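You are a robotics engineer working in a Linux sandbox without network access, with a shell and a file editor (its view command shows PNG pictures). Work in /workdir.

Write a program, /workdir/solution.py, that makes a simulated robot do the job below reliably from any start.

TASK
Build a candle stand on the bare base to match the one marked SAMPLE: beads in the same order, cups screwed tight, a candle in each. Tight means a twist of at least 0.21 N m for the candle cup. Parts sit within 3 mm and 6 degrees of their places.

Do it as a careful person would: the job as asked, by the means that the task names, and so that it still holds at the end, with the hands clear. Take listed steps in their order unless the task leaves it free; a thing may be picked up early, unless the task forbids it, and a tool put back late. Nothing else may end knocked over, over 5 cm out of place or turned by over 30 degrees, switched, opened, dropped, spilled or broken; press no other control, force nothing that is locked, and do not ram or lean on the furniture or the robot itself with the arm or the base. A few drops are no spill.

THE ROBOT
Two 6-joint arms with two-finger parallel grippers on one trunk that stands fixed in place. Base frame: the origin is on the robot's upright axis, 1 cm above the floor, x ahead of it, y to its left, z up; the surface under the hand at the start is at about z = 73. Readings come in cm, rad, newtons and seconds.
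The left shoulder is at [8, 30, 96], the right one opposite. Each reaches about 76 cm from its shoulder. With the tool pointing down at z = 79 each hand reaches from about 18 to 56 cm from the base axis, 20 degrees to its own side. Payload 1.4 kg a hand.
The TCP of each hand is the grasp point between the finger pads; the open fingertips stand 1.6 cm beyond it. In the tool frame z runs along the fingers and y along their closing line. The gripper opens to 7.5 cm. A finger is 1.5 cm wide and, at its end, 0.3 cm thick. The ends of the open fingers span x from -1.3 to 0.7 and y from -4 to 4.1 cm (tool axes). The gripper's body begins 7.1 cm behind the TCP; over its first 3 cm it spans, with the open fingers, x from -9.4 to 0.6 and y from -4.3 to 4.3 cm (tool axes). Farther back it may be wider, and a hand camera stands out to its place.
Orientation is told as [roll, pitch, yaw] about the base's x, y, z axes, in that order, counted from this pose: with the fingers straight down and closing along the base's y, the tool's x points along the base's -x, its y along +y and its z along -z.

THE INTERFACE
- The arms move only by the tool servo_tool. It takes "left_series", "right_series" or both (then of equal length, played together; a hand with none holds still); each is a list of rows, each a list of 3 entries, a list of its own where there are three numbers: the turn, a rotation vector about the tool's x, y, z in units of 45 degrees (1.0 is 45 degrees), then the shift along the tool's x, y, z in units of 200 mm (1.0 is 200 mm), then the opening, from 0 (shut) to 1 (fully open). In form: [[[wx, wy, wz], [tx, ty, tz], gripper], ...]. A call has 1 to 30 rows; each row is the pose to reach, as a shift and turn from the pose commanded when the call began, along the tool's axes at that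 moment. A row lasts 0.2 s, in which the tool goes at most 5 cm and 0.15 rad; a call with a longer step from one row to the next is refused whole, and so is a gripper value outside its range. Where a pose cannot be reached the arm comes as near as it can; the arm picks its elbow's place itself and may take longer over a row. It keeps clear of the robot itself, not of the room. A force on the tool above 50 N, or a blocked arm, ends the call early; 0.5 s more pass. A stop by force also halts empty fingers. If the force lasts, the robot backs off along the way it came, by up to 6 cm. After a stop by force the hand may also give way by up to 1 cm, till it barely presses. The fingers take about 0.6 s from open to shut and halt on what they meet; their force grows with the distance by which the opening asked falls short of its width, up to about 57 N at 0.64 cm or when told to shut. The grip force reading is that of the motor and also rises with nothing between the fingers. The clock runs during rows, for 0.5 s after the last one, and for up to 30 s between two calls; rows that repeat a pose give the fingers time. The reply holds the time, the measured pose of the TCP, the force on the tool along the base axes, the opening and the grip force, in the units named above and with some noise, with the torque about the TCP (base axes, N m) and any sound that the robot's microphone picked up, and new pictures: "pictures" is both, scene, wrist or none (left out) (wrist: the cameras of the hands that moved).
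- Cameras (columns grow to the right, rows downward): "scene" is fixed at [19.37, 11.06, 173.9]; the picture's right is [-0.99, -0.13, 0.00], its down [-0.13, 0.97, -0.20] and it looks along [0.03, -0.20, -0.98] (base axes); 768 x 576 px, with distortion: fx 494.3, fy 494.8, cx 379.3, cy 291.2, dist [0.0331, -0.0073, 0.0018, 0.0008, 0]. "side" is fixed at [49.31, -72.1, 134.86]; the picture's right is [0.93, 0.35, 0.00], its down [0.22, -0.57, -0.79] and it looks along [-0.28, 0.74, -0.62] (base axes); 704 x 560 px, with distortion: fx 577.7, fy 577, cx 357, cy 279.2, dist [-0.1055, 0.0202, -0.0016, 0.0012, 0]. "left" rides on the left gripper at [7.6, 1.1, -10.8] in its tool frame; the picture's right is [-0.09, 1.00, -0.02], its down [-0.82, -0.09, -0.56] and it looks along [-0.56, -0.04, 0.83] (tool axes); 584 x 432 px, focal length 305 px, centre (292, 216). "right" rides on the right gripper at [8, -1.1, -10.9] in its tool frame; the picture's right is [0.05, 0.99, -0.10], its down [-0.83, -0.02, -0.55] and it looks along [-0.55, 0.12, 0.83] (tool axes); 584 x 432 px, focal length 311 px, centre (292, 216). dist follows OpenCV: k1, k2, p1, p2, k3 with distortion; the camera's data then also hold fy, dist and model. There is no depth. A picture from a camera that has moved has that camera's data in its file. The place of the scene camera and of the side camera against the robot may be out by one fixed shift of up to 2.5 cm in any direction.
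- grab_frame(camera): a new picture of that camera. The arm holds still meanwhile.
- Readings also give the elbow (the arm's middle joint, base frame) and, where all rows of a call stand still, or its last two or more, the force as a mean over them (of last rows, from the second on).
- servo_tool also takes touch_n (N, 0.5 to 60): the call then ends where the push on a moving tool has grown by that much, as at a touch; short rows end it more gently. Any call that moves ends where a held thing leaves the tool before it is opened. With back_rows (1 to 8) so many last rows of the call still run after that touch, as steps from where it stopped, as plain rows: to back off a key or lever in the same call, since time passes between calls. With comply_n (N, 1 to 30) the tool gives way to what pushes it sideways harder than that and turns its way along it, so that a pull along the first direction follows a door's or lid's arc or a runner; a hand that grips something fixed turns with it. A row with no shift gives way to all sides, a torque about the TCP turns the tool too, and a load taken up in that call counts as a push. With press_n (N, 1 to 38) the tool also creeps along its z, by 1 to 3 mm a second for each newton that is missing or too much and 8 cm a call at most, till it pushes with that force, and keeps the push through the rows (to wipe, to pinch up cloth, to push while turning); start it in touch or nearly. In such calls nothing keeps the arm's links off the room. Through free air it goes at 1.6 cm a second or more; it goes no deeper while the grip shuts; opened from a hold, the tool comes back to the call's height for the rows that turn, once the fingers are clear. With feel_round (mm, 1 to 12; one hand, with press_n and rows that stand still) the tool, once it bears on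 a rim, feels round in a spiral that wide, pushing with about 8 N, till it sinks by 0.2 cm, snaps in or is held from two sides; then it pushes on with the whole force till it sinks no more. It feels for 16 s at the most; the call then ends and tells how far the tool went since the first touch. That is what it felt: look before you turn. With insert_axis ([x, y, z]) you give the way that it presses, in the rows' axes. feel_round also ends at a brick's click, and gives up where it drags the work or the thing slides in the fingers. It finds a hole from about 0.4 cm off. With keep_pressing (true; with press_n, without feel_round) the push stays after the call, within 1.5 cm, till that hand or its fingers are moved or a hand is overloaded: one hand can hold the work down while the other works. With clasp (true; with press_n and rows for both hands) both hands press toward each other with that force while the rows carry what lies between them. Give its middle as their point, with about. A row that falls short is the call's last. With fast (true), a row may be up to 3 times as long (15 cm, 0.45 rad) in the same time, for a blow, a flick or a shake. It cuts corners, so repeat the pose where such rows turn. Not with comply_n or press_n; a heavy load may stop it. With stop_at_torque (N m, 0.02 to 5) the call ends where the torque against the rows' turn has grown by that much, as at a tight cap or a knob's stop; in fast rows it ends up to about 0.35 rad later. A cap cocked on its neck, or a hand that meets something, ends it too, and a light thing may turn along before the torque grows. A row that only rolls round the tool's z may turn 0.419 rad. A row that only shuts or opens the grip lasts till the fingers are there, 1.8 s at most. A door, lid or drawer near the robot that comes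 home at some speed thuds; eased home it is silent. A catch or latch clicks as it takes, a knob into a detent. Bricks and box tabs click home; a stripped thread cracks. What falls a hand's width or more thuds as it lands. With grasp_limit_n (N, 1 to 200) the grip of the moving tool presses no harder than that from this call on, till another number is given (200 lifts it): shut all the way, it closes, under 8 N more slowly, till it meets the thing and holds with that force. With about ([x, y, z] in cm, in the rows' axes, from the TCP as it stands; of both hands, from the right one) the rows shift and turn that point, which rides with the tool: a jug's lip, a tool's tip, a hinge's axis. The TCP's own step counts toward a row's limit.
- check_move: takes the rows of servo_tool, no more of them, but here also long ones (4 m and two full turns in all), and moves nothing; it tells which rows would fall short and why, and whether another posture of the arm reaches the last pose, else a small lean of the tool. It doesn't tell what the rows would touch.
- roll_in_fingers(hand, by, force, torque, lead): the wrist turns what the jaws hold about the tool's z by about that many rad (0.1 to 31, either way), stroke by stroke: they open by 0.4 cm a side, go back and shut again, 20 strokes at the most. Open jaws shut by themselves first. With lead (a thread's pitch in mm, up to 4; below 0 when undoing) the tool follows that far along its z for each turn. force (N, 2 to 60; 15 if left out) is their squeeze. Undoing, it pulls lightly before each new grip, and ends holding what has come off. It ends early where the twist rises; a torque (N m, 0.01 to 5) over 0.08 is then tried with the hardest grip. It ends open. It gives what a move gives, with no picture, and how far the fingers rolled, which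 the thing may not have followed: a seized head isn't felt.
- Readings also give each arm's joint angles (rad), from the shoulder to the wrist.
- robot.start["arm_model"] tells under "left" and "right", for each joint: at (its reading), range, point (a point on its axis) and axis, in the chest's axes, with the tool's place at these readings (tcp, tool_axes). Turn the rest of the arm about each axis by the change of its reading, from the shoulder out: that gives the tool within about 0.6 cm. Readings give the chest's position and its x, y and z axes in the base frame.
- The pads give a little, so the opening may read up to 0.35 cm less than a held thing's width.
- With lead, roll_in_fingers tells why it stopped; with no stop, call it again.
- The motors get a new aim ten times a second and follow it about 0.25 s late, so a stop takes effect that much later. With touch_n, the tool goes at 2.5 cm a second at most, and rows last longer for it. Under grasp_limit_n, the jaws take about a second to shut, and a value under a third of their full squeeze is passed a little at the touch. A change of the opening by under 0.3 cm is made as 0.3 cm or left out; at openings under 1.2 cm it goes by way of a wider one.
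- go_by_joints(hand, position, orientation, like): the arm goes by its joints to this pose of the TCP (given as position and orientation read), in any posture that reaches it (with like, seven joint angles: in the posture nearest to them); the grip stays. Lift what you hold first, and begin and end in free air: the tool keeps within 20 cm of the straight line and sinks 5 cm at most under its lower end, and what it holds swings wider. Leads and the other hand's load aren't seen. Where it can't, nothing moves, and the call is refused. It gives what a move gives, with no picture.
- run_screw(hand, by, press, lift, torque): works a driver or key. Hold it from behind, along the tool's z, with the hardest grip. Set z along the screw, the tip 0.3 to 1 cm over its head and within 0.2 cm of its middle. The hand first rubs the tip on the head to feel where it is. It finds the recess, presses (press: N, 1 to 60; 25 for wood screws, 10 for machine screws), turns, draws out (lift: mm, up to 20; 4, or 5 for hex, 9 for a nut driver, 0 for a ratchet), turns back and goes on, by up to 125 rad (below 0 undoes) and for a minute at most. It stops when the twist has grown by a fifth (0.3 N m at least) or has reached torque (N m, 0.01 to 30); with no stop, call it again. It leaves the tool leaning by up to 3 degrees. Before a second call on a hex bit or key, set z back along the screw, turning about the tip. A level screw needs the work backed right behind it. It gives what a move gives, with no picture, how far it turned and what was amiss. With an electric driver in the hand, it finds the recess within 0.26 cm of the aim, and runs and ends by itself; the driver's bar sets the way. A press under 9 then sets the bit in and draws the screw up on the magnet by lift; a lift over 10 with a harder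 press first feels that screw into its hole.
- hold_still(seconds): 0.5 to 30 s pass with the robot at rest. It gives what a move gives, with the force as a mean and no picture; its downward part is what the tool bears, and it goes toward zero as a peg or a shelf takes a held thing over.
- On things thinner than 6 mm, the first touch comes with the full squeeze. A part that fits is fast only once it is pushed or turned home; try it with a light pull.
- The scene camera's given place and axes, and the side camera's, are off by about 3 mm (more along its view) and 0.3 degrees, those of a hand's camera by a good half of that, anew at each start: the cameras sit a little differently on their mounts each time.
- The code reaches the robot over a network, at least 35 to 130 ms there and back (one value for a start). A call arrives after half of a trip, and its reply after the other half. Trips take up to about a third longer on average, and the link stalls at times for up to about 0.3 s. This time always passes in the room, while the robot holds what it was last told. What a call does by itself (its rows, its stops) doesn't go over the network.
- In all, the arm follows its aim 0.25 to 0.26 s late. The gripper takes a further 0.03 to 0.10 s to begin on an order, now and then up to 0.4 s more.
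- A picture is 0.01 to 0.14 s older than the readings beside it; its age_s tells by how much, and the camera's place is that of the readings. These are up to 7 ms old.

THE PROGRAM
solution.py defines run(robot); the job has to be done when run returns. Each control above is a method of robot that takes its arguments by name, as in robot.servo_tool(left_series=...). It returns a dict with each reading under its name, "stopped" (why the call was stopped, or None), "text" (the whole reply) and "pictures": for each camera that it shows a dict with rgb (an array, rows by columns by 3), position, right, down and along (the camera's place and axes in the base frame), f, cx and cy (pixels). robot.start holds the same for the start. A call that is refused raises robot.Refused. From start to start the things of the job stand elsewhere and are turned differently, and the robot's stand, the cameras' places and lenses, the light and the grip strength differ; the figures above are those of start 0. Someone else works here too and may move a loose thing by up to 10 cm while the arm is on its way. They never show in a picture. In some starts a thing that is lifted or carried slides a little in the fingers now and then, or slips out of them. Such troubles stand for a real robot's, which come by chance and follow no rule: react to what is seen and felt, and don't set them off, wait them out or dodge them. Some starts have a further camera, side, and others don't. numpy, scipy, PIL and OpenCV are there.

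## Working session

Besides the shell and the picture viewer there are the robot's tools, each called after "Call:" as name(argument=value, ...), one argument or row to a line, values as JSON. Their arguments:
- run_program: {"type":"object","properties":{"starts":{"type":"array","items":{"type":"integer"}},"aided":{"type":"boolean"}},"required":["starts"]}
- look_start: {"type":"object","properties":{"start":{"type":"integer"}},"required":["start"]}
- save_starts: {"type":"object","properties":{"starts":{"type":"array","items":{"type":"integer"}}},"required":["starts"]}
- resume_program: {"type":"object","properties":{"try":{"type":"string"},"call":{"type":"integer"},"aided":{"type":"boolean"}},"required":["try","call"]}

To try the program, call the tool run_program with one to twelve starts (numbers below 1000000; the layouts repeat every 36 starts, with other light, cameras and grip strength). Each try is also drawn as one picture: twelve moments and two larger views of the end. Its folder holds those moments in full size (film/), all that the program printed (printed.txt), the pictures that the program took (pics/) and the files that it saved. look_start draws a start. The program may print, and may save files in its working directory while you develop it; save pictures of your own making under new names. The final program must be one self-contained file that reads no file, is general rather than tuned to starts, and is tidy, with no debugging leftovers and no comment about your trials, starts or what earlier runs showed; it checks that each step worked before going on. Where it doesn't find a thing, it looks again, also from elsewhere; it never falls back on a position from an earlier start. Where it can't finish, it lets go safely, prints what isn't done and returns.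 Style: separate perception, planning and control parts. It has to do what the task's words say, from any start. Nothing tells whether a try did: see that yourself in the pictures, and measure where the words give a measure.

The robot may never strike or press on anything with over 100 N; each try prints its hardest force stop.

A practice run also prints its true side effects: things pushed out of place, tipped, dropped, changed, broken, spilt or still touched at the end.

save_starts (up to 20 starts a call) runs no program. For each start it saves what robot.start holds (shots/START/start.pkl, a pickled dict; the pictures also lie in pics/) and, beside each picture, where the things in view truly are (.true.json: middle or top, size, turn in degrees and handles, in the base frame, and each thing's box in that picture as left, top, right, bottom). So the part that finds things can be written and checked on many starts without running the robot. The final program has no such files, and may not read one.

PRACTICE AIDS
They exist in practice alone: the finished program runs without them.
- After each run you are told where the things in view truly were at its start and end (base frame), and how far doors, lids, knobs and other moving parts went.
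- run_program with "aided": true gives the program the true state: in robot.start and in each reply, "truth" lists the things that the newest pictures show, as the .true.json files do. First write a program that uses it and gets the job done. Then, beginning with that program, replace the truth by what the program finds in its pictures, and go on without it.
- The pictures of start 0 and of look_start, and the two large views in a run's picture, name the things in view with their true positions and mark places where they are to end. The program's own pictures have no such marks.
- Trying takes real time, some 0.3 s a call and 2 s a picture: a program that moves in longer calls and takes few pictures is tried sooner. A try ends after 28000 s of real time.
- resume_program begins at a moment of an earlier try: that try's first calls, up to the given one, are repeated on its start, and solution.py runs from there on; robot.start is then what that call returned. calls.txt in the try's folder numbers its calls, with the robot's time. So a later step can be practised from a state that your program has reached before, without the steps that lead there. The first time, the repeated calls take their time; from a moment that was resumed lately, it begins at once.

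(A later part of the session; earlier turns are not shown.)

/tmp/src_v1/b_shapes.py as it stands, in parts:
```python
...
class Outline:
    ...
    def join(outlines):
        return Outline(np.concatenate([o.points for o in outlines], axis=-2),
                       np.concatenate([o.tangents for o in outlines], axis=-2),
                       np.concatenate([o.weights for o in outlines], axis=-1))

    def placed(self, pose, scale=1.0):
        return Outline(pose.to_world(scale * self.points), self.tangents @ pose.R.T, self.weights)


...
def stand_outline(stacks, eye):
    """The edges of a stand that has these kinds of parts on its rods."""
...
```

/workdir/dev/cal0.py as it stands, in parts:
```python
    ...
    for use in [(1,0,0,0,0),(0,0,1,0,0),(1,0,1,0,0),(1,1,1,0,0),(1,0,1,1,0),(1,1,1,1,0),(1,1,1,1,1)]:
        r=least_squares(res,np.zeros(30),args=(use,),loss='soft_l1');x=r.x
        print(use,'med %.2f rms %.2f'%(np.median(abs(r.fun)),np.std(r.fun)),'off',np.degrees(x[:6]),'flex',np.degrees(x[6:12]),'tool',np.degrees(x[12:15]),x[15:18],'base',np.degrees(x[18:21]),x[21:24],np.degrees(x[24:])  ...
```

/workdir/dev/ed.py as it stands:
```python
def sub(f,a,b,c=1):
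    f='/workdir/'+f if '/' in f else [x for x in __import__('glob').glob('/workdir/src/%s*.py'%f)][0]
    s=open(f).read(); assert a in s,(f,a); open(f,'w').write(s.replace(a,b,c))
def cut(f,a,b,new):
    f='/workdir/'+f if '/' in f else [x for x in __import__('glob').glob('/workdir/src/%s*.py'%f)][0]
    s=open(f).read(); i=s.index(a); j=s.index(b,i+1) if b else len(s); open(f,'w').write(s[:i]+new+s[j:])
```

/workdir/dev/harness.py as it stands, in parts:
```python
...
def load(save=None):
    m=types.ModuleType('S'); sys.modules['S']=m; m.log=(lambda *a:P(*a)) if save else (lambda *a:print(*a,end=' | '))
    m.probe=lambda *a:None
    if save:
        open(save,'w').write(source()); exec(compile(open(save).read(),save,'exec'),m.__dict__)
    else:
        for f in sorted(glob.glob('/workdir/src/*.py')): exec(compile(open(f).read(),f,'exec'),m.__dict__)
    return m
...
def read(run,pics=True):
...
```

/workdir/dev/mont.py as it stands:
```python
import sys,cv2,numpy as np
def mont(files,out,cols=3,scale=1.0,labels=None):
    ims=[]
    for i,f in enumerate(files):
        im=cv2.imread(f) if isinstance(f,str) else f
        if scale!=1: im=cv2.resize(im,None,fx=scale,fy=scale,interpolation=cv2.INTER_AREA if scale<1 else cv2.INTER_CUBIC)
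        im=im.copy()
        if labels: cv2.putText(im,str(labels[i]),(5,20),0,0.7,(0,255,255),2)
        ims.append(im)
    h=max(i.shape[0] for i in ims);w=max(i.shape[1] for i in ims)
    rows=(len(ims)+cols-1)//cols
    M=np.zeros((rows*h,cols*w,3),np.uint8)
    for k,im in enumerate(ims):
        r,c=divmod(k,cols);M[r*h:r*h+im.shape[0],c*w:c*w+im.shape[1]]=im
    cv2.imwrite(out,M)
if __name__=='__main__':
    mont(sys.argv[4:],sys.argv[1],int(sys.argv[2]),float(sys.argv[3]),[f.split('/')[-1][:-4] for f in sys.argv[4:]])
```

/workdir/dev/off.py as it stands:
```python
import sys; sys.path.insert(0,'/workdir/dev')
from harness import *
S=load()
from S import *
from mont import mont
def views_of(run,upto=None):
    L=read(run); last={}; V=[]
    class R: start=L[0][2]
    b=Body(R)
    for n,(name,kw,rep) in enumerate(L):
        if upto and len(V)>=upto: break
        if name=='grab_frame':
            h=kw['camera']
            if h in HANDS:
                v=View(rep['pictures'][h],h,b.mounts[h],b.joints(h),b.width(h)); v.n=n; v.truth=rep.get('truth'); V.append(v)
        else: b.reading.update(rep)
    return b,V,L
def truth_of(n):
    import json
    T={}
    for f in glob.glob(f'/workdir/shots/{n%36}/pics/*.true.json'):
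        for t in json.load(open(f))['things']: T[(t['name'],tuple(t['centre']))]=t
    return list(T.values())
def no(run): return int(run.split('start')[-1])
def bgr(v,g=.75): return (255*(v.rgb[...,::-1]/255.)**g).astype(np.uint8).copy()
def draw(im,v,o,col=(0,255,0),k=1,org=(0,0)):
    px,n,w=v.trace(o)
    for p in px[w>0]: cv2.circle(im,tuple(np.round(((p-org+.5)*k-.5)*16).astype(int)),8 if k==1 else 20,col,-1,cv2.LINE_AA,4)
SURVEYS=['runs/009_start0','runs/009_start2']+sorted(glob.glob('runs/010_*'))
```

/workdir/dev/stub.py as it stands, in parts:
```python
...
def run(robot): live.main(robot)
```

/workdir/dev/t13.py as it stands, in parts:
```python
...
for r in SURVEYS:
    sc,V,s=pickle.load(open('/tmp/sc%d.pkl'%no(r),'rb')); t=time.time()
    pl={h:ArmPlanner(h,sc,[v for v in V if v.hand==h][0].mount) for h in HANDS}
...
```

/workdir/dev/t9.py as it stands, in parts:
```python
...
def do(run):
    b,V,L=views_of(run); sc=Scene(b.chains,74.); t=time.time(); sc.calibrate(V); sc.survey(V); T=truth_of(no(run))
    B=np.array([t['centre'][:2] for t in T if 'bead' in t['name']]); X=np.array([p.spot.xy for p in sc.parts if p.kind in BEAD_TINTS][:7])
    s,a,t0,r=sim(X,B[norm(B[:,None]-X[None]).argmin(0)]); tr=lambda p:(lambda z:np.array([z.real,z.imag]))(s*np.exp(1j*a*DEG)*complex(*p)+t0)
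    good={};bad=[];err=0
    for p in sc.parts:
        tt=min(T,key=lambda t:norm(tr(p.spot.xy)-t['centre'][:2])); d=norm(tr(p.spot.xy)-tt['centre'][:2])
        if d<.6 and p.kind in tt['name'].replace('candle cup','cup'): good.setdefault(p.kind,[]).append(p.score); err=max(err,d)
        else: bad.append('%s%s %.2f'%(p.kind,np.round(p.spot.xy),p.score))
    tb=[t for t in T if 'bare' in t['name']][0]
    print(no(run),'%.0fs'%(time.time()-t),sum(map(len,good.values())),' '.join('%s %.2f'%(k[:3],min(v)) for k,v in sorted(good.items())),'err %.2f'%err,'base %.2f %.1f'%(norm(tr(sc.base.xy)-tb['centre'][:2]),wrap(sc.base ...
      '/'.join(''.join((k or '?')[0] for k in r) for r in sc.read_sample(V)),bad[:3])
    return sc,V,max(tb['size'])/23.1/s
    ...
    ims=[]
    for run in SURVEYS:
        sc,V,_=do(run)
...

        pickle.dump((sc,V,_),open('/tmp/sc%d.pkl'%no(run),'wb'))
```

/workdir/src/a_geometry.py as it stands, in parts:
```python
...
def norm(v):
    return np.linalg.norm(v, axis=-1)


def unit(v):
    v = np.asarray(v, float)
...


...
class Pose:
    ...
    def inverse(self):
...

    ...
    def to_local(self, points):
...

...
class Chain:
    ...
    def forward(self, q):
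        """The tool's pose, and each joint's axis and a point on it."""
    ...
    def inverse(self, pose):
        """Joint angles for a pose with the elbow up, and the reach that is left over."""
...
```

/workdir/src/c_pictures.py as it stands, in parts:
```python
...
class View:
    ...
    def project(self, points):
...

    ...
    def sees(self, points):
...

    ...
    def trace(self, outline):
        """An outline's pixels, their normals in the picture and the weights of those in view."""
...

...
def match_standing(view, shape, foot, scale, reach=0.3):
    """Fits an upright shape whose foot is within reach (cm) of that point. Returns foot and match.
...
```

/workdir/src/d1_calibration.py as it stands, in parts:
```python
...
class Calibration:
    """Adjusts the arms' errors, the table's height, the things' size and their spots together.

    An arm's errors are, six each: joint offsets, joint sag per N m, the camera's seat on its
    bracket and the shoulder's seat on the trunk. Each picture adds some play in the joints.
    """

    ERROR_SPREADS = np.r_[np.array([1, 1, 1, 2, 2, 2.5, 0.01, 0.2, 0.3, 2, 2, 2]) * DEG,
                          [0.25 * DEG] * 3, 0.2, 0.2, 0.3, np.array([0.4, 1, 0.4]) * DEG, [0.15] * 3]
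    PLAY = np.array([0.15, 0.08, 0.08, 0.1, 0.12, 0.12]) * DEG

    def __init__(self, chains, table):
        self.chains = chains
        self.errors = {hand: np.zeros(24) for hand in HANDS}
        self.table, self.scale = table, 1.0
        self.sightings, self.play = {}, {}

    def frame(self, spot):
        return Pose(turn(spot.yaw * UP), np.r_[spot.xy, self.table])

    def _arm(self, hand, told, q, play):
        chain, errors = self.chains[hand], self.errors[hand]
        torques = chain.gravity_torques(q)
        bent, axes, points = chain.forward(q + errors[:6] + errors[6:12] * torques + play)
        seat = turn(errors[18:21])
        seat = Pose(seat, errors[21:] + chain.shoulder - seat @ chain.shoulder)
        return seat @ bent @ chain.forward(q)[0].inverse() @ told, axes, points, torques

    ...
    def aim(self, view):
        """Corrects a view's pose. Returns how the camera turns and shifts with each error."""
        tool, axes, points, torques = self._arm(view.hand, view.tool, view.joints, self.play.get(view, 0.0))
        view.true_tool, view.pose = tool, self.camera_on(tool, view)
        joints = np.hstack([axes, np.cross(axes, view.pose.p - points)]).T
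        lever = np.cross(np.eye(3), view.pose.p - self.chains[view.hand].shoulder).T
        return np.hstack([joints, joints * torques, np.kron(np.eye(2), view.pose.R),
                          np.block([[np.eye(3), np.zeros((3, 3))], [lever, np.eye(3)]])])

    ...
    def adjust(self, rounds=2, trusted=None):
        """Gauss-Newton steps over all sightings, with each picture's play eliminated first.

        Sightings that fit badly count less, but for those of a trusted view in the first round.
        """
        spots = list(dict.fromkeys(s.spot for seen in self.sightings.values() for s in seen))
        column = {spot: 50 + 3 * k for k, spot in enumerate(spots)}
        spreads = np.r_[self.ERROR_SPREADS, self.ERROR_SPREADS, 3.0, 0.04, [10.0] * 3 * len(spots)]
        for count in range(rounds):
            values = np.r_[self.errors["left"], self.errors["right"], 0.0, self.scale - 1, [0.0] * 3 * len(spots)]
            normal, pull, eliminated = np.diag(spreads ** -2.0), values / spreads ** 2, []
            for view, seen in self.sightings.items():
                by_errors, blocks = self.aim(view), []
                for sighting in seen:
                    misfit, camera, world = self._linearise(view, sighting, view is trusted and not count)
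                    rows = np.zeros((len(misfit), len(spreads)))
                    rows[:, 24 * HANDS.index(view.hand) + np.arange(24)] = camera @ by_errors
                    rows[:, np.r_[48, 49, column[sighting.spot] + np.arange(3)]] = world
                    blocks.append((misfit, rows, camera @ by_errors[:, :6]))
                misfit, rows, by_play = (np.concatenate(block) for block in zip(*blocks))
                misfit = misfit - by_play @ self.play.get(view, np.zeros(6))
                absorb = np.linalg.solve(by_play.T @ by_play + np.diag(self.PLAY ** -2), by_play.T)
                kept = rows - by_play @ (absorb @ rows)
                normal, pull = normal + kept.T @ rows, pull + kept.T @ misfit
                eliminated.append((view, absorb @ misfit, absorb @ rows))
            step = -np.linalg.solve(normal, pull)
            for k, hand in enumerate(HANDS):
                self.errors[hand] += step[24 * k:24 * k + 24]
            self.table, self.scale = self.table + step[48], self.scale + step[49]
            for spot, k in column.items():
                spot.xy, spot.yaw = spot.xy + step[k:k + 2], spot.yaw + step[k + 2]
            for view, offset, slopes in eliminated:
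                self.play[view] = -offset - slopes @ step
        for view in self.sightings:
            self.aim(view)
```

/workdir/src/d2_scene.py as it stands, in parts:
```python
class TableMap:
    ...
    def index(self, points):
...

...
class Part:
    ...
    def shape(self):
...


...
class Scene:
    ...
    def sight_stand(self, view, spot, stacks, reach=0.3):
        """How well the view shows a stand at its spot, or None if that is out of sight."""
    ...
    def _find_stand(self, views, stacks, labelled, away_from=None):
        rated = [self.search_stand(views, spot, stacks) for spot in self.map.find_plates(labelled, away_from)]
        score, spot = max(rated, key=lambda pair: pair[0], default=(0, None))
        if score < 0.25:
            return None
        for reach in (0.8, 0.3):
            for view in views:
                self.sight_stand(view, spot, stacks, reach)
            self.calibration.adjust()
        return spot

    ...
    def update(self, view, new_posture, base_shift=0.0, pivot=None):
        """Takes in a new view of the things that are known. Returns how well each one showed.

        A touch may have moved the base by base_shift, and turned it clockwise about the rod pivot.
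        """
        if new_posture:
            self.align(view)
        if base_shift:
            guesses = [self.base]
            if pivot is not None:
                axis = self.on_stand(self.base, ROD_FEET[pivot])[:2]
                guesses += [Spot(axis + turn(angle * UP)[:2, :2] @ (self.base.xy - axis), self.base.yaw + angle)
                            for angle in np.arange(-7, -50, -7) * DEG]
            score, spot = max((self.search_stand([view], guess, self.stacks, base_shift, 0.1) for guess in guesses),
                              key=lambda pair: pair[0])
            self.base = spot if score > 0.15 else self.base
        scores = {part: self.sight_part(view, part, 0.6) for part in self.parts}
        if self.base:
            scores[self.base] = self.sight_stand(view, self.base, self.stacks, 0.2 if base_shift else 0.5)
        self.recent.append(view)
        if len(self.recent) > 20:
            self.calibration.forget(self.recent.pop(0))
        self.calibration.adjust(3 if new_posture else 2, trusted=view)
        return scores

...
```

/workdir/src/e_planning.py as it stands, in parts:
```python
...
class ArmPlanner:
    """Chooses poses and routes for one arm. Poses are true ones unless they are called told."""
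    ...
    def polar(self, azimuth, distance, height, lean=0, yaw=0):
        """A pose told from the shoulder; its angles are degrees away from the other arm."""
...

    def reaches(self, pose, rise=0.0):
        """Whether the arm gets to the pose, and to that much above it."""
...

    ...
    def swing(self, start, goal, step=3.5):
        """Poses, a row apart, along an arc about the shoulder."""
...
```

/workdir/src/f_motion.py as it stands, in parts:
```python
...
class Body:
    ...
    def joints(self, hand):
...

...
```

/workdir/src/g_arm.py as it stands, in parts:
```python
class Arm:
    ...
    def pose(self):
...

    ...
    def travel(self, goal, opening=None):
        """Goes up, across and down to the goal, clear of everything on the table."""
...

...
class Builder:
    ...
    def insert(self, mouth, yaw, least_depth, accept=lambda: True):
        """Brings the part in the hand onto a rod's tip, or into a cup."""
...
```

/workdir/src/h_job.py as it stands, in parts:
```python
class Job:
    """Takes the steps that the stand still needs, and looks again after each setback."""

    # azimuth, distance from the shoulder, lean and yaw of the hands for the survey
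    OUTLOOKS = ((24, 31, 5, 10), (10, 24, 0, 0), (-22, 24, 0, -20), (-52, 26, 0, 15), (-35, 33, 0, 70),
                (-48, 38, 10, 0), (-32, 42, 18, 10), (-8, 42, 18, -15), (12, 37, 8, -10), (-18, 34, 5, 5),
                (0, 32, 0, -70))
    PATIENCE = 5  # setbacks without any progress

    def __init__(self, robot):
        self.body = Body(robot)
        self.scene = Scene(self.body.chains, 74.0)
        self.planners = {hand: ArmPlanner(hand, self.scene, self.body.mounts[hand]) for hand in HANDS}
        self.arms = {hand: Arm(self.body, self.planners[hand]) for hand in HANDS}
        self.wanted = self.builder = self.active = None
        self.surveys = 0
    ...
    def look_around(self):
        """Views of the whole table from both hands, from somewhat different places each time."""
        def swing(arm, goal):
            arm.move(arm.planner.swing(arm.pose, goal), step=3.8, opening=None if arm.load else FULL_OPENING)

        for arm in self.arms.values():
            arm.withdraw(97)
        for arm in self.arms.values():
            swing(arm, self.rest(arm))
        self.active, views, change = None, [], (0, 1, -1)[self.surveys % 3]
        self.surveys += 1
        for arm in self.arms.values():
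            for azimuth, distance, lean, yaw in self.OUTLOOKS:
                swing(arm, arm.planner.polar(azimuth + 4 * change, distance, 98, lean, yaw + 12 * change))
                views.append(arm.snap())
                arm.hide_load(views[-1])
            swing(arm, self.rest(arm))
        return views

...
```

```bash
cd /workdir && cat dev/t7.py | head -12; cat > /tmp/e.py <<'EOF'
import sys; sys.path.insert(0,'dev')
from ed import *
cut('d1','''    An arm's errors are''','''    PLAY =''','''    An arm's errors are, six each: joint offsets, joint sag per N m, the camera's seat on its
    bracket, the shoulder's seat on the trunk and the joints' errors per radian of travel.
    Each picture adds some play in the joints.
    """

    ERROR_SPREADS = np.r_[np.array([0.7, 1.5, 1.2, 2.5, 2, 2.5, 0.01, 0.2, 0.3, 1.5, 2, 2]) * DEG,
                          [0.25 * DEG] * 3, 0.2, 0.2, 0.3, np.array([0.4, 1.2, 0.3]) * DEG, 0.9, 0.4, 0.6,
                          0.006, 0.015, 0.015, 0.015, 0.006, 0.004]
''')
sub('d1','np.zeros(24)','np.zeros(30)')
sub('d1','''        bent, axes, points = chain.forward(q + errors[:6] + errors[6:12] * torques + play)''','''        offsets = errors[:6] + errors[6:12] * torques + errors[24:] * (q - chain.at)
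        bent, axes, points = chain.forward(q + offsets + play)''')
sub('d1','errors[21:] +','errors[21:24] +')
sub('d1','''[lever, np.eye(3)]])])''','''[lever, np.eye(3)]]),
                          joints * (view.joints - self.chains[view.hand].at)])''')
sub('d1','50 + 3 * k','62 + 3 * k')
sub('d1','24 * HANDS.index(view.hand) + np.arange(24)','30 * HANDS.index(view.hand) + np.arange(30)')
sub('d1','np.r_[48, 49,','np.r_[60, 61,')
sub('d1','step[24 * k:24 * k + 24]','step[30 * k:30 * k + 30]')
sub('d1','step[48], self.scale + step[49]','step[60], self.scale + step[61]')
sub('d2','''        self.recent.append(view)
''','''        self.sight_stand(view, self.sample, self.FULL, 0.5)
        self.recent.append(view)
''')
sub('dev/off.py',"sorted(glob.glob('runs/010_*'))","sorted(glob.glob('runs/010_*'))+sorted(glob.glob('runs/017_*'))")
sub('dev/t9.py',"views_of(run)","views_of(run,None if run<'runs/011' else 22)")
sub('dev/t9.py',"    for run in SURVEYS:","    S.log=lambda *a:print(a[0][6:],end=' ') if a[0].startswith('stand') and float(a[0][6:])>.2 else 0\n    for run in SURVEYS[int(sys.argv[1])::2]:")
sub('dev/t9.py',"'/tmp/sc%d.pkl'%no(run)","'/tmp/sc%s.pkl'%run[5:]")
sub('dev/t13.py',"'/tmp/sc%d.pkl'%no(r)","'/tmp/sc%s.pkl'%r[5:]")
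EOF
python3 /tmp/e.py; export OMP_NUM_THREADS=1 OPENBLAS_NUM_THREADS=1; python3 dev/t9.py 0 > /tmp/o0 2>&1 & python3 dev/t9.py 1 > /tmp/o1 2>&1; wait; cat /tmp/o0 /tmp/o1
```

```text
from t6 import *
def sim(X,B):
    x=X[:,0]+1j*X[:,1]; y=B[:,0]+1j*B[:,1]; A=np.c_[x,x*0+1]; c=np.linalg.lstsq(A,y,rcond=None)[0]
    return abs(c[0]),np.angle(c[0])/DEG,c[1],np.abs(A@c-y)
if __name__=='__main__':
  D0=[(run,)+boot(*views_of(run)[:2]) for run in SURVEYS]
  for name,sp in [('base',None),('wide',np.r_[np.array([1,1,1,2,2,2.5,.01,.3,.4,2,2,2])*DEG,[.3*DEG]*3,.2,.2,.3,[1*DEG]*3,[.3]*3])]:
    E=[]
    for run,cal,spots in D0:
        if sp is not None: cal.ERROR_SPREADS=sp; cal.adjust(4)
        T=truth_of(no(run)); B=np.array([t['centre'][:2] for t in T if 'bead' in t['name']]); X=np.array([s.xy for s,n in spots])
        B=B[norm(B[:,None]-X[None]).argmin(0)]; s,a,t,r=sim(X,B)
0.50 0.58 0 21s 14 can 0.70 cry 0.59 cup 0.52 met 0.64 pea 0.62 err 0.07 base 0.03 0.2 sc 0.997 cp/mpcm/cp []
0.29 0.59 37 19s 13 can 0.59 cry 0.45 cup 0.38 met 0.54 pea 0.47 err 0.04 base 0.02 -0.3 sc 1.001 cp/mpcm/cp ['cup[67. 11.] 0.30']
0.30 0.60 41 20s 14 can 0.56 cry 0.51 cup 0.39 met 0.51 pea 0.47 err 0.11 base 0.02 0.1 sc 1.001 cp/mpcm/cp []
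0.33 0.61 44 18s 14 can 0.57 cry 0.50 cup 0.38 met 0.50 pea 0.54 err 0.10 base 0.02 -0.1 sc 1.001 cp/mpcm/cp []
0.43 0.64 48 20s 14 can 0.74 cry 0.56 cup 0.49 met 0.54 pea 0.56 err 0.08 base 0.00 -0.4 sc 1.002 cp/mpcm/cp []
0.35 0.58 54 17s 13 can 0.56 cry 0.46 cup 0.39 met 0.58 pea 0.55 err 0.12 base 0.02 -0.1 sc 1.003 cp/mpcm/cp []
0.33 0.66 59 18s 13 can 0.61 cry 0.54 cup 0.48 met 0.34 pea 0.47 err 0.08 base 0.01 0.2 sc 1.002 cp/mpcm/cp []
0.28 0.59 41 24s 14 can 0.55 cry 0.49 cup 0.38 met 0.54 pea 0.50 err 0.09 base 0.01 0.1 sc 1.001 cp/mpcm/cp ['candle[ 31. -75.] 0.33', 'candle[ 32. -84.] 0.31']
0.29 0.60 73 20s 14 can 0.60 cry 0.55 cup 0.40 met 0.54 pea 0.53 err 0.16 base 0.01 -0.3 sc 1.001 cp/mpcm/cp ['candle[ 35. -68.] 0.31', 'candle[ 38. -75.] 0.30']
0.33 0.64 75 20s 14 can 0.60 cry 0.58 cup 0.45 met 0.54 pea 0.55 err 0.07 base 0.07 0.3 sc 1.003 cp/mpcm/cp ['candle[ 33. -82.] 0.31', 'candle[ 31. -73.] 0.30', 'cup[82. 42.] 0.30']
0.41 0.60 2 19s 14 can 0.69 cry 0.48 cup 0.39 met 0.57 pea 0.64 err 0.09 base 0.01 -0.3 sc 1.000 cp/mpcm/cp ['cup[84. 62.] 0.28']
0.33 0.61 39 19s 14 can 0.51 cry 0.52 cup 0.41 met 0.50 pea 0.52 err 0.10 base 0.08 0.4 sc 1.004 cp/mpcm/cp []
0.33 0.54 42 19s 14 can 0.50 cry 0.48 cup 0.45 met 0.42 pea 0.52 err 0.06 base 0.04 0.1 sc 0.998 cp/mpcm/cp []
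0.38 0.60 47 20s 14 can 0.65 cry 0.53 cup 0.49 met 0.43 pea 0.59 err 0.11 base 0.04 -0.1 sc 0.999 cp/mpcm/cp []
0.38 0.65 50 18s 14 can 0.67 cry 0.50 cup 0.36 met 0.52 pea 0.50 err 0.15 base 0.03 -0.0 sc 1.002 cp/mpcm/cp []
0.34 0.62 57 19s 14 can 0.62 cry 0.47 cup 0.49 met 0.55 pea 0.58 err 0.18 base 0.06 -0.2 sc 1.001 cp/mpcm/cp []
0.33 0.58 65 17s 14 can 0.55 cry 0.51 cup 0.47 met 0.50 pea 0.51 err 0.19 base 0.06 0.3 sc 0.998 cp/mpcm/cp ['candle[ 34. -51.] 0.24']
0.44 0.65 48 22s 14 can 0.74 cry 0.54 cup 0.52 met 0.53 pea 0.56 err 0.08 base 0.01 -0.4 sc 1.002 cp/mpcm/cp []
0.44 0.55 74 18s 14 can 0.57 cry 0.45 cup 0.33 met 0.51 pea 0.51 err 0.09 base 0.02 -0.2 sc 1.001 cp/mpcm/cp ['candle[ 33. -71.] 0.31', 'candle[ 33. -74.] 0.28']
0.36 0.62 78 20s 14 can 0.54 cry 0.53 cup 0.46 met 0.41 pea 0.53 err 0.10 base 0.08 0.3 sc 0.997 cp/mpcm/cp ['candle[62. 49.] 0.27']
```

```bash
cd /workdir && cat > dev/t26.py <<'EOF'
from off import *
ims=[]
for r in ('017_start41','017_start73','017_start75'):
    sc,V,s=pickle.load(open('/tmp/sc%s.pkl'%r,'rb')); fr=sc.calibration.frame(sc.sample)
    O={v:stand_outline(sc.FULL,fr.to_local(v.pose.p)/sc.scale).placed(fr,sc.scale) for v in V}
    v=max(V,key=lambda v:v.trace(O[v])[2].sum()/norm(v.pose.p-fr.p)); c=v.project(fr.p+7*UP).astype(int); x,y=np.clip(c-[95,80],0,[584-190,432-160])
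    im=cv2.resize(bgr(v)[y:y+160,x:x+190],None,fx=3,fy=3,interpolation=cv2.INTER_CUBIC); draw(im,v,O[v],(0,255,0),3,(x,y)); ims.append(im)
    print(r,sc.sample,[(round(float(v.trace(O[v])[2].sum()),1),round(float(x),2)) for v in V if (x:=sc.sight_stand(v,sc.sample,sc.FULL))])
mont(ims,'view/a.png',3,1)
for r in ('010_start54','010_start59','010_start37'):
    sc,V,s=pickle.load(open('/tmp/sc%s.pkl'%r,'rb'))
    print([(t['name'],t['centre']) for t in truth_of(no(r)) if ('bead' in t['name'] or 'candle' in t['name']) and min(norm(p.spot.xy-t['centre'][:2]) for p in sc.parts)>1.8])
EOF
python3 dev/t26.py
```

```text
017_start41 Spot(xy=array([75.83, 10.13]), yaw=np.float64(1.5473683879266424)) [(0.7, 0.59), (2.5, 0.47), (0.6, 0.6), (6.0, 0.34), (6.5, 0.41), (11.1, 0.37), (3.1, 0.31), (8.3, 0.33), (3.4, 0.42), (8.4, 0.43), (8.5, 0.44), (3.4, 0.5), (12.4, 0.46), (2.2, 0.53), (8.5, 0.44), (3.3, 0.5)]
017_start73 Spot(xy=array([75.64, 30.2 ]), yaw=np.float64(2.087207724426824)) [(3.9, 0.43), (4.3, 0.44), (5.5, 0.52), (8.1, 0.41), (1.1, 0.7), (2.4, 0.33), (4.1, 0.41), (3.2, 0.35)]
017_start75 Spot(xy=array([74.87,  1.88]), yaw=np.float64(2.0094178122991986)) [(4.8, 0.37), (4.6, 0.42), (4.5, 0.42), (9.1, 0.41), (6.9, 0.45), (11.0, 0.37), (7.1, 0.4), (1.5, 0.43), (2.0, 0.53), (6.3, 0.43), (8.1, 0.45), (7.5, 0.46), (1.9, 0.41), (1.3, 0.53), (1.0, 0.62)]
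[('pearl bead', [43.6, 46.8, 76.0])]
[('candle cup', [66.2, 2.8, 75.4])]
[]
```

View /workdir/view/a.png

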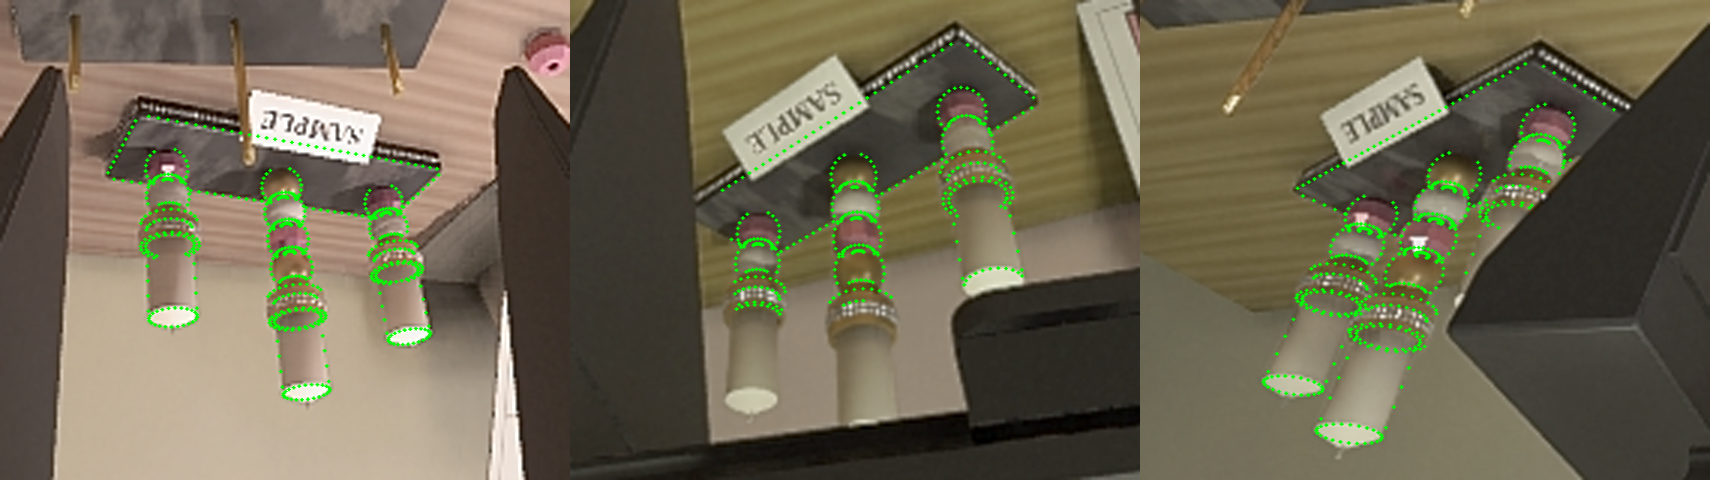

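```bash
cd /workdir && cat > dev/t26.py <<'EOF'
from off import *
sc,V,s=pickle.load(open('/tmp/sc010_start54.pkl','rb'))
pl=ArmPlanner('left',sc,V[0].mount)
for a in [(-28,55,104,25,0),(-28,52,103,25,0),(-28,57,103,25,0),(-28,50,103,18,0),(-28,52,103,20,60),(-28,60,103,35,0),(-28,62,103,35,0),(-28,42,98,18,0),(0,24,98,0,0)]:
    q,l=pl.chain.inverse(pl.polar(*a)); print(a,q/DEG,round(l,1),pl.chain.reaches(pl.polar(*a)))
print(pl.chain.limits.T/DEG)
ims=[]
for v in V:
    f=np.array([43.6,46.8,sc.table])
    if v.sees(f):
        g,m=match_standing(v,ROUND_BEAD,f,sc.scale,1.5); print(g,round(m.score,2),round(m.seen,2),round(unit(v.pose.p-f)[2],2),end=' | ')
        c=v.project(f).astype(int); x,y=np.clip(c-60,0,[584-120,432-120]); ims.append(bgr(v)[y:y+120,x:x+120])
mont(ims,'view/a.png',6,2)
EOF
python3 dev/t26.py
```

```text
(-28, 55, 104, 25, 0) [28.   55.95 13.76 85.25 90.    0.  ] -4.9 False
(-28, 52, 103, 25, 0) [28.   55.04 13.76 86.16 90.    0.01] -1.9 False
(-28, 57, 103, 25, 0) [28.   57.89 13.76 83.31 90.    0.  ] -6.0 False
(-28, 50, 103, 18, 0) [28.   55.11 13.76 93.1  90.    0.01] -2.9 False
(-28, 52, 103, 20, 60) [23.5  55.42 13.76 90.85 88.46 55.78] -1.8 False
(-28, 60, 103, 35, 0) [28.   58.58 13.76 72.62 90.    0.  ] -4.4 False
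(-28, 62, 103, 35, 0) [28.   59.62 13.76 71.59 90.    0.  ] -6.1 False
(-28, 42, 98, 18, 0) [28.   26.21 71.8  63.95 90.    0.01] 6.5 True
(0, 24, 98, 0, 0) [ -0.     2.55 102.    75.42  90.     0.01] 14.6 True
[[-148.  -88.    2.  -88.    2. -118.]
 [ 173.  118.  175.   88.  178.  118.]]
[43.55 46.92 75.37] 0.69 0.81 0.92 | 
```

View /workdir/view/a.png

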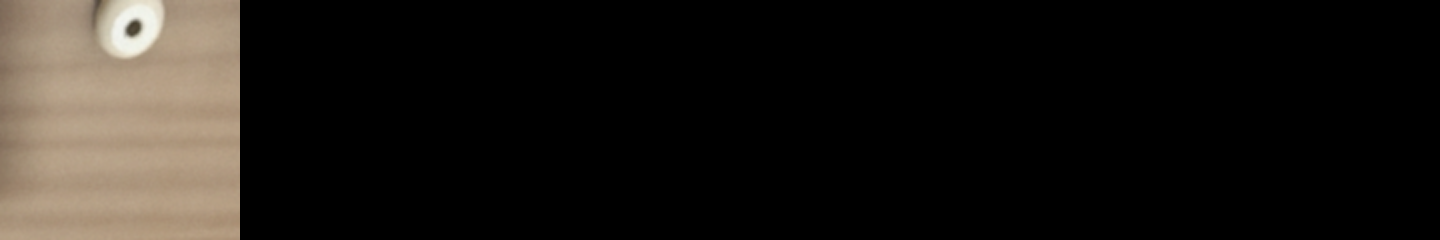

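```bash
cd /workdir && cat > dev/t27.py <<'EOF'
from off import *
import copy
sc,V,s=pickle.load(open('/tmp/sc010_start54.pkl','rb'))
PARTS=np.array([t['centre'][:2] for n in range(36) for t in truth_of(n) if 'bead' in t['name'] or 'candle' in t['name']])
print(PARTS.min(0),PARTS.max(0))
xs,ys=np.arange(14,80,4),np.arange(66,-60,-4); G=np.array([[(x,y,75.5) for y in ys] for x in xs],float)
def cover(O):
    C=np.zeros(G.shape[:2],int)
    for h in HANDS:
        v=copy.copy([v for v in V if v.hand==h][0]); pl=ArmPlanner(h,sc,v.mount)
        for a,d,z,l,y in O:
            P_=pl.polar(a,d,z,l,y); v.pose=P_@v.mount
            if not pl.chain.reaches(P_,.3): print('out',a,d,pl.chain.inverse(P_))
            ok=np.all([v.sees(G+o) for o in ([1.5,0,0],[-1.5,0,0],[0,1.5,0],[0,-1.5,0],[0,0,3])],0)&(unit(v.pose.p-G)[...,2]>.6); C+=ok
    for i in range(len(xs))[::-1]: print('%2d'%xs[i],''.join('%d%s'%(min(C[i,j],9),'*' if norm(PARTS-G[i,j,:2]).min()<3 else ' ') for j in range(len(ys))))
cover(((30,31,98,5,10),(10,24,98,0,0),(-22,24,98,0,-20),(-52,26,98,0,15),(-35,33,98,0,70),(-48,38,98,10,0),(-32,42,98,18,10),(-28,50,101,24,-45),(-5,50,101,24,0),(-8,42,98,18,-15),(22,44,98,15,-10),(12,37,98,8,-10),(-18,34,98,5,5),(0,32,98,0,-70)))
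EOF
python3 dev/t27.py
```

```text
[ 18.6 -41.9] [72.6 50.2]
78 0 0 0 1 1 2 1 1 2 1 1 2 1 1 2 2 3 2 3 2 1 1 1 2 1 1 1 1 1 1 0 0 
74 0 1 1 1 2 4 4 3 3 4 2 2 3 3 3 2 4*4*3 2 3 3 3 2 5 4*3 3 3 2 2 1 
70 0 0 1 1 1 3 4 4 4 4 4 5 6 5 4*5*5*5*5*4 5*6 5 4*5 4*3 4 4 3 2 1 
66 0 1 1 1 1 2 4 5 5*6*5*6*7*6*4*8*9*9*9*6*7*6*7*6*8 7 6 6 4 3 1 1 
62 2 3 3 2 1 3 4 6 6*8 5*6*6*5*7*6*9*9*7*9*8*6*6*6*9*8*7 6 5 2 1 3 
58 3 3 3 3 1 2 4*6*7*8*5*6*7*6*8*9*9*9*9*9*6*8*8*8*9 9*8 5 4 1 3 3 
54 3 3 3 3 3 3*4*5*7*8*4*5*9*8*9*9*9*9*9*9*9*9*7*9*9 8 7*5*4 3 3 3 
50 3 3 2 2 2 2 3*4*6 7*6*6*6*9*9*9*9*9*9*9*9*9*7*7*7*6 6 5*3 3 3 3 
46 2 2 2 2 2 2*3*4*5*6*6*8*9*9*9*9*9*9*9*9*9*9*8*7*8*6 5 4*2 2 2 3 
42 1 2 2 2 1*1*2*2*2*3*5*9*9*9*9*9*9*9*9*9*9*9*9*8*6*6 5*4*2 2 3 3 
38 0 1 2 2 3*2 2*1*1*3*5*7*8*9*9*9*9*9*9*9*9*9*9*6*4*3*3*3*3 2 2 2 
34 1 1 2 2 3 3 2*2*2*2*5*6*6*7*6*5*5*6*7*8*7*6*6*6*5*2 2 3 3 3 2 2 
30 1 1 2 2 1*1 2*2*2*3*4*5*5*4*3*3*3*2*3*5*5*6*7*5*3 2 2 2 3 3 2 2 
26 1 1 1 0 0 0 0*1*1*2*3*3*3 5*4*4*4*3*3 4*5*5*4*3*2 2*2*2*2 3 2 2 
22 1 1 0 0 0 0*0*0*0*2*3 3 3*5*6 5*4*5*5*5*5 3*3*3*2 1*1 1*0 0 0 2 
18 0 0 0 0 0 0 0 0 0 1*2 3 3*4 5*5*6 5 5 5 5 3 3*4 2 0 0 0 0 0 0 0 
14 0 0 0 0 0 0 0 0 0 0 1 3 3 3 3 4 5 5 4 4 2 2 2 1 0 0 0 0 0 0 0 0 
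```

```bash
cd /workdir && sed -i '$d' dev/t27.py && cat >> dev/t27.py <<'EOF'
cover(((50,24,98,0,-105),(36,31,98,5,10),(-15,21,98,0,100),(-35,33,98,0,70),(-52,26,98,0,15),(-22,24,98,0,-20),(5,25,98,0,0),(-18,34,98,5,5),(-48,38,98,10,0),(-32,42,98,18,10),(-28,50,101,24,-45),(-2,50,101,24,0),(22,44,98,15,-10),(8,37,98,8,-10),(4,32,98,0,-70)))
EOF
python3 dev/t27.py
```

```text
[ 18.6 -41.9] [72.6 50.2]
78 0 0 0 1 1 2 1 1 1 1 1 1 1 1 2 2 2 2 3 2 1 1 1 1 2 1 1 1 1 1 1 0 
74 0 1 1 2 2 2 3 2 2 3 3 2 1 2 2 2 3*3*3 2 2 1 2 3 4 4*2 2 2 2 2 2 
70 0 0 2 1 2 2 3 3 3 4 5 4 4 4 3*3*5*5*3*3 4*4 4 4*4 4*2 3 2 2 2 2 
66 0 1 2 2 1 1 5 4 4*5*6*5*5*4*3*6*9*9*8*6*5*4*6*7*7 7 7 5 3 2 3 2 
62 1 3 2 2 1 2 5 6 6*6 6*5*4*3*6*7*7*8*7*7*6*4*4*7*7*7*7 6 3 3 2 2 
58 2 3 3 2 2 3 6*8*8*7*6*3*6*5*7*9*9*9*9*7*5*7*5*9*8 9*8 8 5 3 3 2 
54 2 3 3 2 3 4*5*7*8*8*5*4*8*8*9*9*9*9*9*9*9*8*6*9*8 9 8*7*5 3 3 4 
50 2 3 3 3 2 3 2*5*7 7*6*7*7*8*9*9*9*9*9*9*9*9*8*7*8*7 7 6*5 3 4 5 
46 1 2 2 3 2 3*2*4*7*6*9*9*8*9*9*9*9*9*9*9*9*9*9*9*8*7 7 3*3 4 4 4 
42 1 1 3 4 3*3*1*2*4*5*8*9*9*9*9*9*9*9*9*9*9*9*9*9*8*6 6*3*3 3 3 3 
38 0 1 4 4 5*4 3*1*2*5*7*9*9*9*9*9*9*9*9*9*9*9*9*8*6*4*3*3*5 4 4 4 
34 0 0 2 4 5 5 4*4*4*5*7*7*7*7*6*6*5*6*8*8*7*7*8*8*7*5 4 5 5 5 4 4 
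30 1 1 2 4 3*3 4*4*4*5*5*6*6*5*3*3*3*2*3*5*5*7*9*7*5 4 4 4 5 5 4 4 
26 1 1 2 1 2 2 2*3*3*4*5*4*3 5*4*4*4*3*3 4*5*5*5*5*5 3*3*3*4 5 4 2 
22 1 1 1 1 2 2*2*2*2*3*4 3 3*5*6 5*5*5*5*5*5 3*4*4*3 3*3 3*2 2 2 2 
18 1 0 0 0 0 1 1 1 1 2*3 3 3*4 5*5*5 5 5 5 5 3 4*5 3 2 1 1 1 1 0 1 
14 0 0 0 0 0 0 1 2 2 2 2 2 3 3 3 4 5 5 4 4 2 2 4 4 2 2 2 1 1 0 0 0 
```

```bash
cd /workdir && cat > /tmp/e.py <<'EOF'
import sys; sys.path.insert(0,'dev')
from ed import *
cut('h_','    # azimuth, distance from','    PATIENCE','''    # azimuth, distance from the shoulder, height, lean and yaw of each hand for the survey
    OUTLOOKS = ((50, 24, 98, 0, -100), (36, 31, 98, 5, 10), (-15, 21, 98, 0, 100), (-35, 33, 98, 0, 70),
                (-52, 26, 98, 0, 15), (-22, 24, 98, 0, -20), (9, 26, 98, 0, 0), (-18, 34, 98, 5, 5),
                (-48, 38, 98, 10, 0), (-32, 42, 98, 18, 10), (-28, 50, 101, 24, -45), (-2, 50, 101, 24, 0),
                (22, 44, 98, 15, -10), (13, 36, 98, 6, -10), (4, 32, 98, 0, -70))
''')
sub('h_','''for azimuth, distance, lean, yaw in self.OUTLOOKS:
                swing(arm, arm.planner.polar(azimuth + 4 * change, distance, 98, lean,''','''for azimuth, distance, height, lean, yaw in self.OUTLOOKS:
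                swing(arm, arm.planner.polar(azimuth + 4 * change, distance, height, lean,''')
sub('d2','if score < 0.25:','if score < (0.17 if labelled else 0.25):')
sub('dev/t9.py',"else 22)","else 22 if run<'runs/018' else 30)")
EOF
python3 /tmp/e.py; grep -v "^plate\|^stand\|settle\|look #" runs/017_start41/out.txt | awk '/ADD 0 cup/,/ADD 2 cup/' | cut -c1-130; for s in 74 73 41; do grep -h "SLID\|peck\|pull\|  on " runs/017_start$s/out.txt | awk '{if($1=="peck") printf "%s:%s ", substr($2,1,3), $NF; else if ($1=="on") printf "on%s ", $3; else printf "[%s] ", $0}'; echo; done
```

```text
ADD 0 cup left [34.51  7.01] t 496
  width 3.53
  held [-0.26  0.01  2.04] 0.34 size 1.022
   poised [-0.17  0.06 -0.44]
   poised [-0.01  0.05 -0.4 ]
  peck cup [0.03 0.06 0.51] [0.05 0.06 0.5 ]
   cup #335 turn 200 d 1.0 dz -0.12 [2.1, -0.9, 5.8] 0.03 T 80.5 -165.0 0 [42.6, 31.3] -24.0 0
  pull 0.13
  on cup 0.37
   cup #348 press 0 d 4.0 dz -0.21 [-7.4, 0.1, 16.7] 0.07 T 80.5 -165.0 0 [42.6, 31.3] -24.0 0
   cup #349 turn 200 d 4.0 dz -0.25 [0.6, -2.8, 16.7] 0.04 T 80.5 -4.0 0 [42.6, 31.3] -24.0 0
   cup #357 press 0 d 3.5 dz -0.21 [2.4, 1.0, 15.1] 0.1 T 80.5 -5.0 0 [42.7, 31.3] -24.0 0
   cup #358 turn 200 d 3.5 dz -0.30 [2.4, -2.1, 15.7] 0.07 T 80.4 154.0 0 [42.7, 31.3] -24.0 0
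   cup #366 press 0 d 3.5 dz -0.21 [-1.4, 2.1, 16.1] 0.03 T 80.4 152.0 0 [42.8, 31.3] -24.0 0
   cup #367 turn 200 d 3.5 dz -0.21 [4.6, -1.9, 13.7] 0.09 T 80.4 -49.0 0 [42.8, 31.4] -24.0 0
   cup #375 press 0 d 3.4 dz -0.21 [3.1, 2.5, 14.9] 0.0 T 80.4 -49.0 0 [42.8, 31.4] -24.0 0
  #376 TEXT ['stopped in row 16 (left hand): the torque grew by the amount asked; the commanded pose is now the measured one']
   cup #376 stop 95 d 3.4 dz -0.04 [2.1, 0.6, -0.2] -0.08 T 80.3 -145.0 0 [42.7, 31.2] -23.0 0
   cup #380 press 95 d 7.7 dz -0.44 [-2.5, -0.3, 27.3] -0.04 T 80.3 -145.0 0 [42.7, 31.2] -23.0 0
   cup #381 turn 99 d 7.7 dz -0.44 [0.5, -0.4, 27.5] 0.24 T 80.3 -146.0 0 [42.7, 31.2] -23.0 0
   cup #382 turn 103 d 7.7 dz -0.45 [-1.2, -0.8, 28.5] 0.34 T 80.3 -150.0 0 [42.8, 31.3] -23.0 0
   cup #383 turn 107 d 7.7 dz -0.45 [1.6, -2.3, 28.8] 0.44 T 80.3 -153.0 0 [42.8, 31.3] -23.0 0
   cup #384 turn 111 d 7.7 dz -0.44 [-4.3, -0.9, 26.0] 0.47 T 80.3 -156.0 0 [42.8, 31.3] -23.0 0
   cup #385 turn 115 d 7.7 dz -0.44 [0.8, -2.3, 26.1] 0.44 T 80.3 -160.0 0 [43.1, 31.9] -26.0 0
   cup #386 turn 119 d 7.7 dz -0.44 [4.5, -1.7, 27.3] 0.43 T 80.3 -164.0 0 [43.2, 32.0] -27.0 0
   cup #390 press 119 d 9.0 dz -0.59 [-3.3, -0.9, 31.0] 0.34 T 80.3 -164.0 0 [43.2, 32.0] -27.0 0
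   cup #391 turn 123 d 9.0 dz -0.71 [-5.7, -2.7, 30.0] 0.65 T 80.3 -167.0 0 [43.6, 32.5] -30.0 0
   cup #392 turn 127 d 9.0 dz -0.65 [-0.1, -1.1, 30.7] 0.41 T 80.3 -171.0 0 [44.1, 33.0] -34.0 0
   cup #393 turn 131 d 9.0 dz -0.65 [-1.6, 0.8, 30.4] 0.4 T 80.3 -175.0 0 [44.7, 33.5] -38.0 0
ADD 2 cup left [44.27 15.23] t 637
cry:0.83] on0.44 pea:] on0.48 cry:0.91] on0.45 pea:] on0.43 met:0.91] on0.51 pea:] on0.50 cry:0.76] on0.41 met:-0.02] met:0.89] on0.45 cup:0.28] [  pull 0.16] on0.47 cup:0.34] [  pull 0.13] on0.44 cup:0.34] [  pull 0.09] on0.40 [  SLID [-0.22 -0.03  0.07] [ 0.05 -1.58  0.  ] 0.58] can:0.75] on0.76 can:0.72] on0.76 [  SLID [-0.25 -0.04  0.23] [ 0.08 -0.65 -0.  ] 0.43] [  SLID [-0.09 -0.   -0.15] [ 0.38 -1.04  0.  ] 0.58] can:0.42] can:0.39] [  SLID [ 0.23  0.04 -0.13] [-0.3   1.18  0.  ] 0.61] can:0.56] on0.62 
cry:0.92] on0.53 pea:0.81] on0.56 cry:0.95] on0.55 [  SLID [-0.03  0.    0.9 ] [ 0.06  0.47 -0.  ] 0.69] pea:] on0.48 met:0.85] on0.60 pea:0.91] on0.53 cry:0.83] on0.52 met:0.92] on0.50 cup:0.24] [  pull 0.11] on0.54 [  SLID [-0.21 -0.04  0.54] [-0.   -2.63  0.  ] 0.51] cup:0.72] [  pull 0.14] on0.59 
cry:0.97] on0.44 pea:] on0.39 [  SLID [ 0.09 -0.02  0.13] [-0.02  3.82 -0.  ] 0.45] cry:0.87] on0.45 pea:0.87] on0.36 met:0.86] on0.40 pea:0.94] on0.39 cry:0.86] on0.45 met:0.87] on0.51 cup:] [  pull 0.13] on0.37 cup:0.48] [  pull 0.15] on0.43 
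```

```bash
cd /workdir && cat > dev/slides.py <<'EOF'
import sys; sys.path.insert(0,'/workdir/dev')
from harness import *
from scipy.spatial.transform import Rotation
for run in sys.argv[1:]:
    L=read('runs/'+run); last={}; prev=None; print(run)
    for n,(name,kw,rep) in enumerate(L):
        last.update(rep)
        if name!='servo_tool' or not rep.get('truth'): continue
        h='left' if 'left_series' in kw else 'right'
        if kw[h+'_series'][-1][2]>0 or last[h+'_grip_width']<1: prev=None; continue
        p=np.array(last[h+'_position']); c=min(last['truth'],key=lambda t:np.linalg.norm(p-t['centre'])); R=Rotation.from_euler('xyz',last[h+'_orientation']).as_matrix()@np.diag([-1,1,-1])
        cur=np.r_[(c['centre']-p)@R,c['tilt']]
        if prev is not None and (abs(cur[2]-prev[2])>.3 or abs(cur[3]-prev[3])>4): print('  #%d'%n,c['name'],prev,cur)
        prev=cur
EOF
python3 dev/slides.py 017_start{74,73,41}; grep -n -A1 SLID runs/017_start74/out.txt | cut -c1-70; grep -v "settle\|look" runs/017_start74/out.txt | tail -22
```

```text
017_start74
  #451 candle cup [0.09 0.42 0.13 0.  ] [-0.07  0.44 -0.32  0.  ]
  #458 candle cup [-0.06  0.42 -0.37  0.  ] [0.12 0.42 0.66 0.  ]
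  #560 candle cup [0.06 0.   0.53 0.  ] [-0.16  0.11  1.08  0.  ]
  #651 candle cup [-0.17  0.1   0.58  0.  ] [-0.37  0.13  0.05  0.  ]
  #656 candle cup [-0.31  0.18  0.04  0.  ] [-0.31  0.12  0.99  1.  ]
017_start73
  #205 pearl bead [-0.16 -0.01  0.53  0.  ] [-0.08  0.2   1.45  1.  ]
  #237 bare stand base [0.07 0.26 0.61 0.  ] [-0.02  0.17  0.3   0.  ]
  #269 bare stand base [0.09 0.17 0.6  0.  ] [0.02 0.19 0.28 0.  ]
  #450 candle cup [0.25 0.54 0.69 0.  ] [0.19 0.41 1.07 0.  ]
  #465 candle cup [ 0.05 -0.41  1.04  0.  ] [-1.4  -0.31  1.46  1.  ]
  #544 candle cup [0.04 0.08 0.41 0.  ] [-0.14  0.09  1.    0.  ]
017_start41
  #173 pearl bead [0.06 0.35 0.92 0.  ] [-0.   -0.08  0.61  1.  ]
  #216 bare stand base [-0.2   0.01  0.76  0.  ] [-0.19 -0.12  0.26  0.  ]
  #239 bare stand base [-0.34 -0.12  0.55  0.  ] [-0.28 -0.14  0.11  0.  ]
  #376 candle cup [-0.01  0.08  0.67  0.  ] [ 0.08 -0.    1.01  0.  ]
  #394 candle cup [-0.11  0.19  0.38  0.  ] [-0.15  0.04  0.94  0.  ]
  #469 candle cup [ 0.1  -0.09  0.64  0.  ] [ 0.06 -0.19  0.22  0.  ]
  #472 candle cup [-0.04 -0.31  0.13  0.  ] [ 0.09 -0.02  0.89  0.  ]
507:  SLID [-0.22 -0.03  0.07] [ 0.05 -1.58  0.  ] 0.58
508-   look #682 base 0.47 n 2 play [-0.02 -0.04  0.01] tb 74.30 sc 1.
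--
562:  SLID [-0.25 -0.04  0.23] [ 0.08 -0.65 -0.  ] 0.43
563-   look #743 base 0.39 n 1 play [-0.   -0.01  0.01] tb 74.12 sc 1.
--
590:  SLID [-0.09 -0.   -0.15] [ 0.38 -1.04  0.  ] 0.58
591-   look #773 base 0.43 n 1 play [-0.    0.01  0.01] tb 74.23 sc 1.
--
619:  SLID [ 0.23  0.04 -0.13] [-0.3   1.18  0.  ] 0.61
620-   look #799 base 0.43 n 1 play [-0.01  0.01 -0.  ] tb 74.20 sc 1.
  held [2.96 0.05 3.78] 0.26 size 0.989
  SLID [-0.25 -0.04  0.23] [ 0.08 -0.65 -0.  ] 0.43
ADD 1 candle left [40.74  0.88] t 1261
  width 2.79
  held [-0.12  0.03  4.61] 0.40 size 0.978
   poised [ 0.11 -0.05 -0.38]
   poised [ 0.   -0.04 -0.31]
  SLID [-0.09 -0.   -0.15] [ 0.38 -1.04  0.  ] 0.58
  peck candle [-0.02 -0.03  0.59] [-0.13 -0.06  0.42]
   poised [ 0.    0.18 -0.56]
   poised [ 0.15 -0.02 -0.34]
   poised [ 0.2   0.02 -0.4 ]
  peck candle [-0.08  0.    0.4 ] [-0.12  0.02  0.39]
  SLID [ 0.23  0.04 -0.13] [-0.3   1.18  0.  ] 0.61
   poised [ 0.36 -0.01 -0.61]
   poised [ 0.08  0.13 -0.33]
   poised [ 0.07 -0.   -0.39]
  peck candle [ 0.1  -0.02  0.56] [0.1  0.01 0.56]
  lowered [-0.09  0.02  0.76]
  on candle 0.62
LEFT []
END calls 821 t 1375 real 2022
```

```bash
cd /workdir && grep -v settle runs/017_start73/out.txt | awk '/look #451/,/#480/' | cut -c1-130; python3 dev/ov.py z 017_start74:680,682,757,773,799 017_start73:206 2>&1 | tail -1; grep "look #7[56]\|look #6[78]" runs/017_start74/out.txt | cut -c1-14 | tr '\n' ' '
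```

```text
   look #67 ba    look #76 ba    look #675 b    look #680 b    look #682 b    look #686 b    look #689 b    look #751 b    look #754 b    look #757 b    look #759 b    look #765 b 
```

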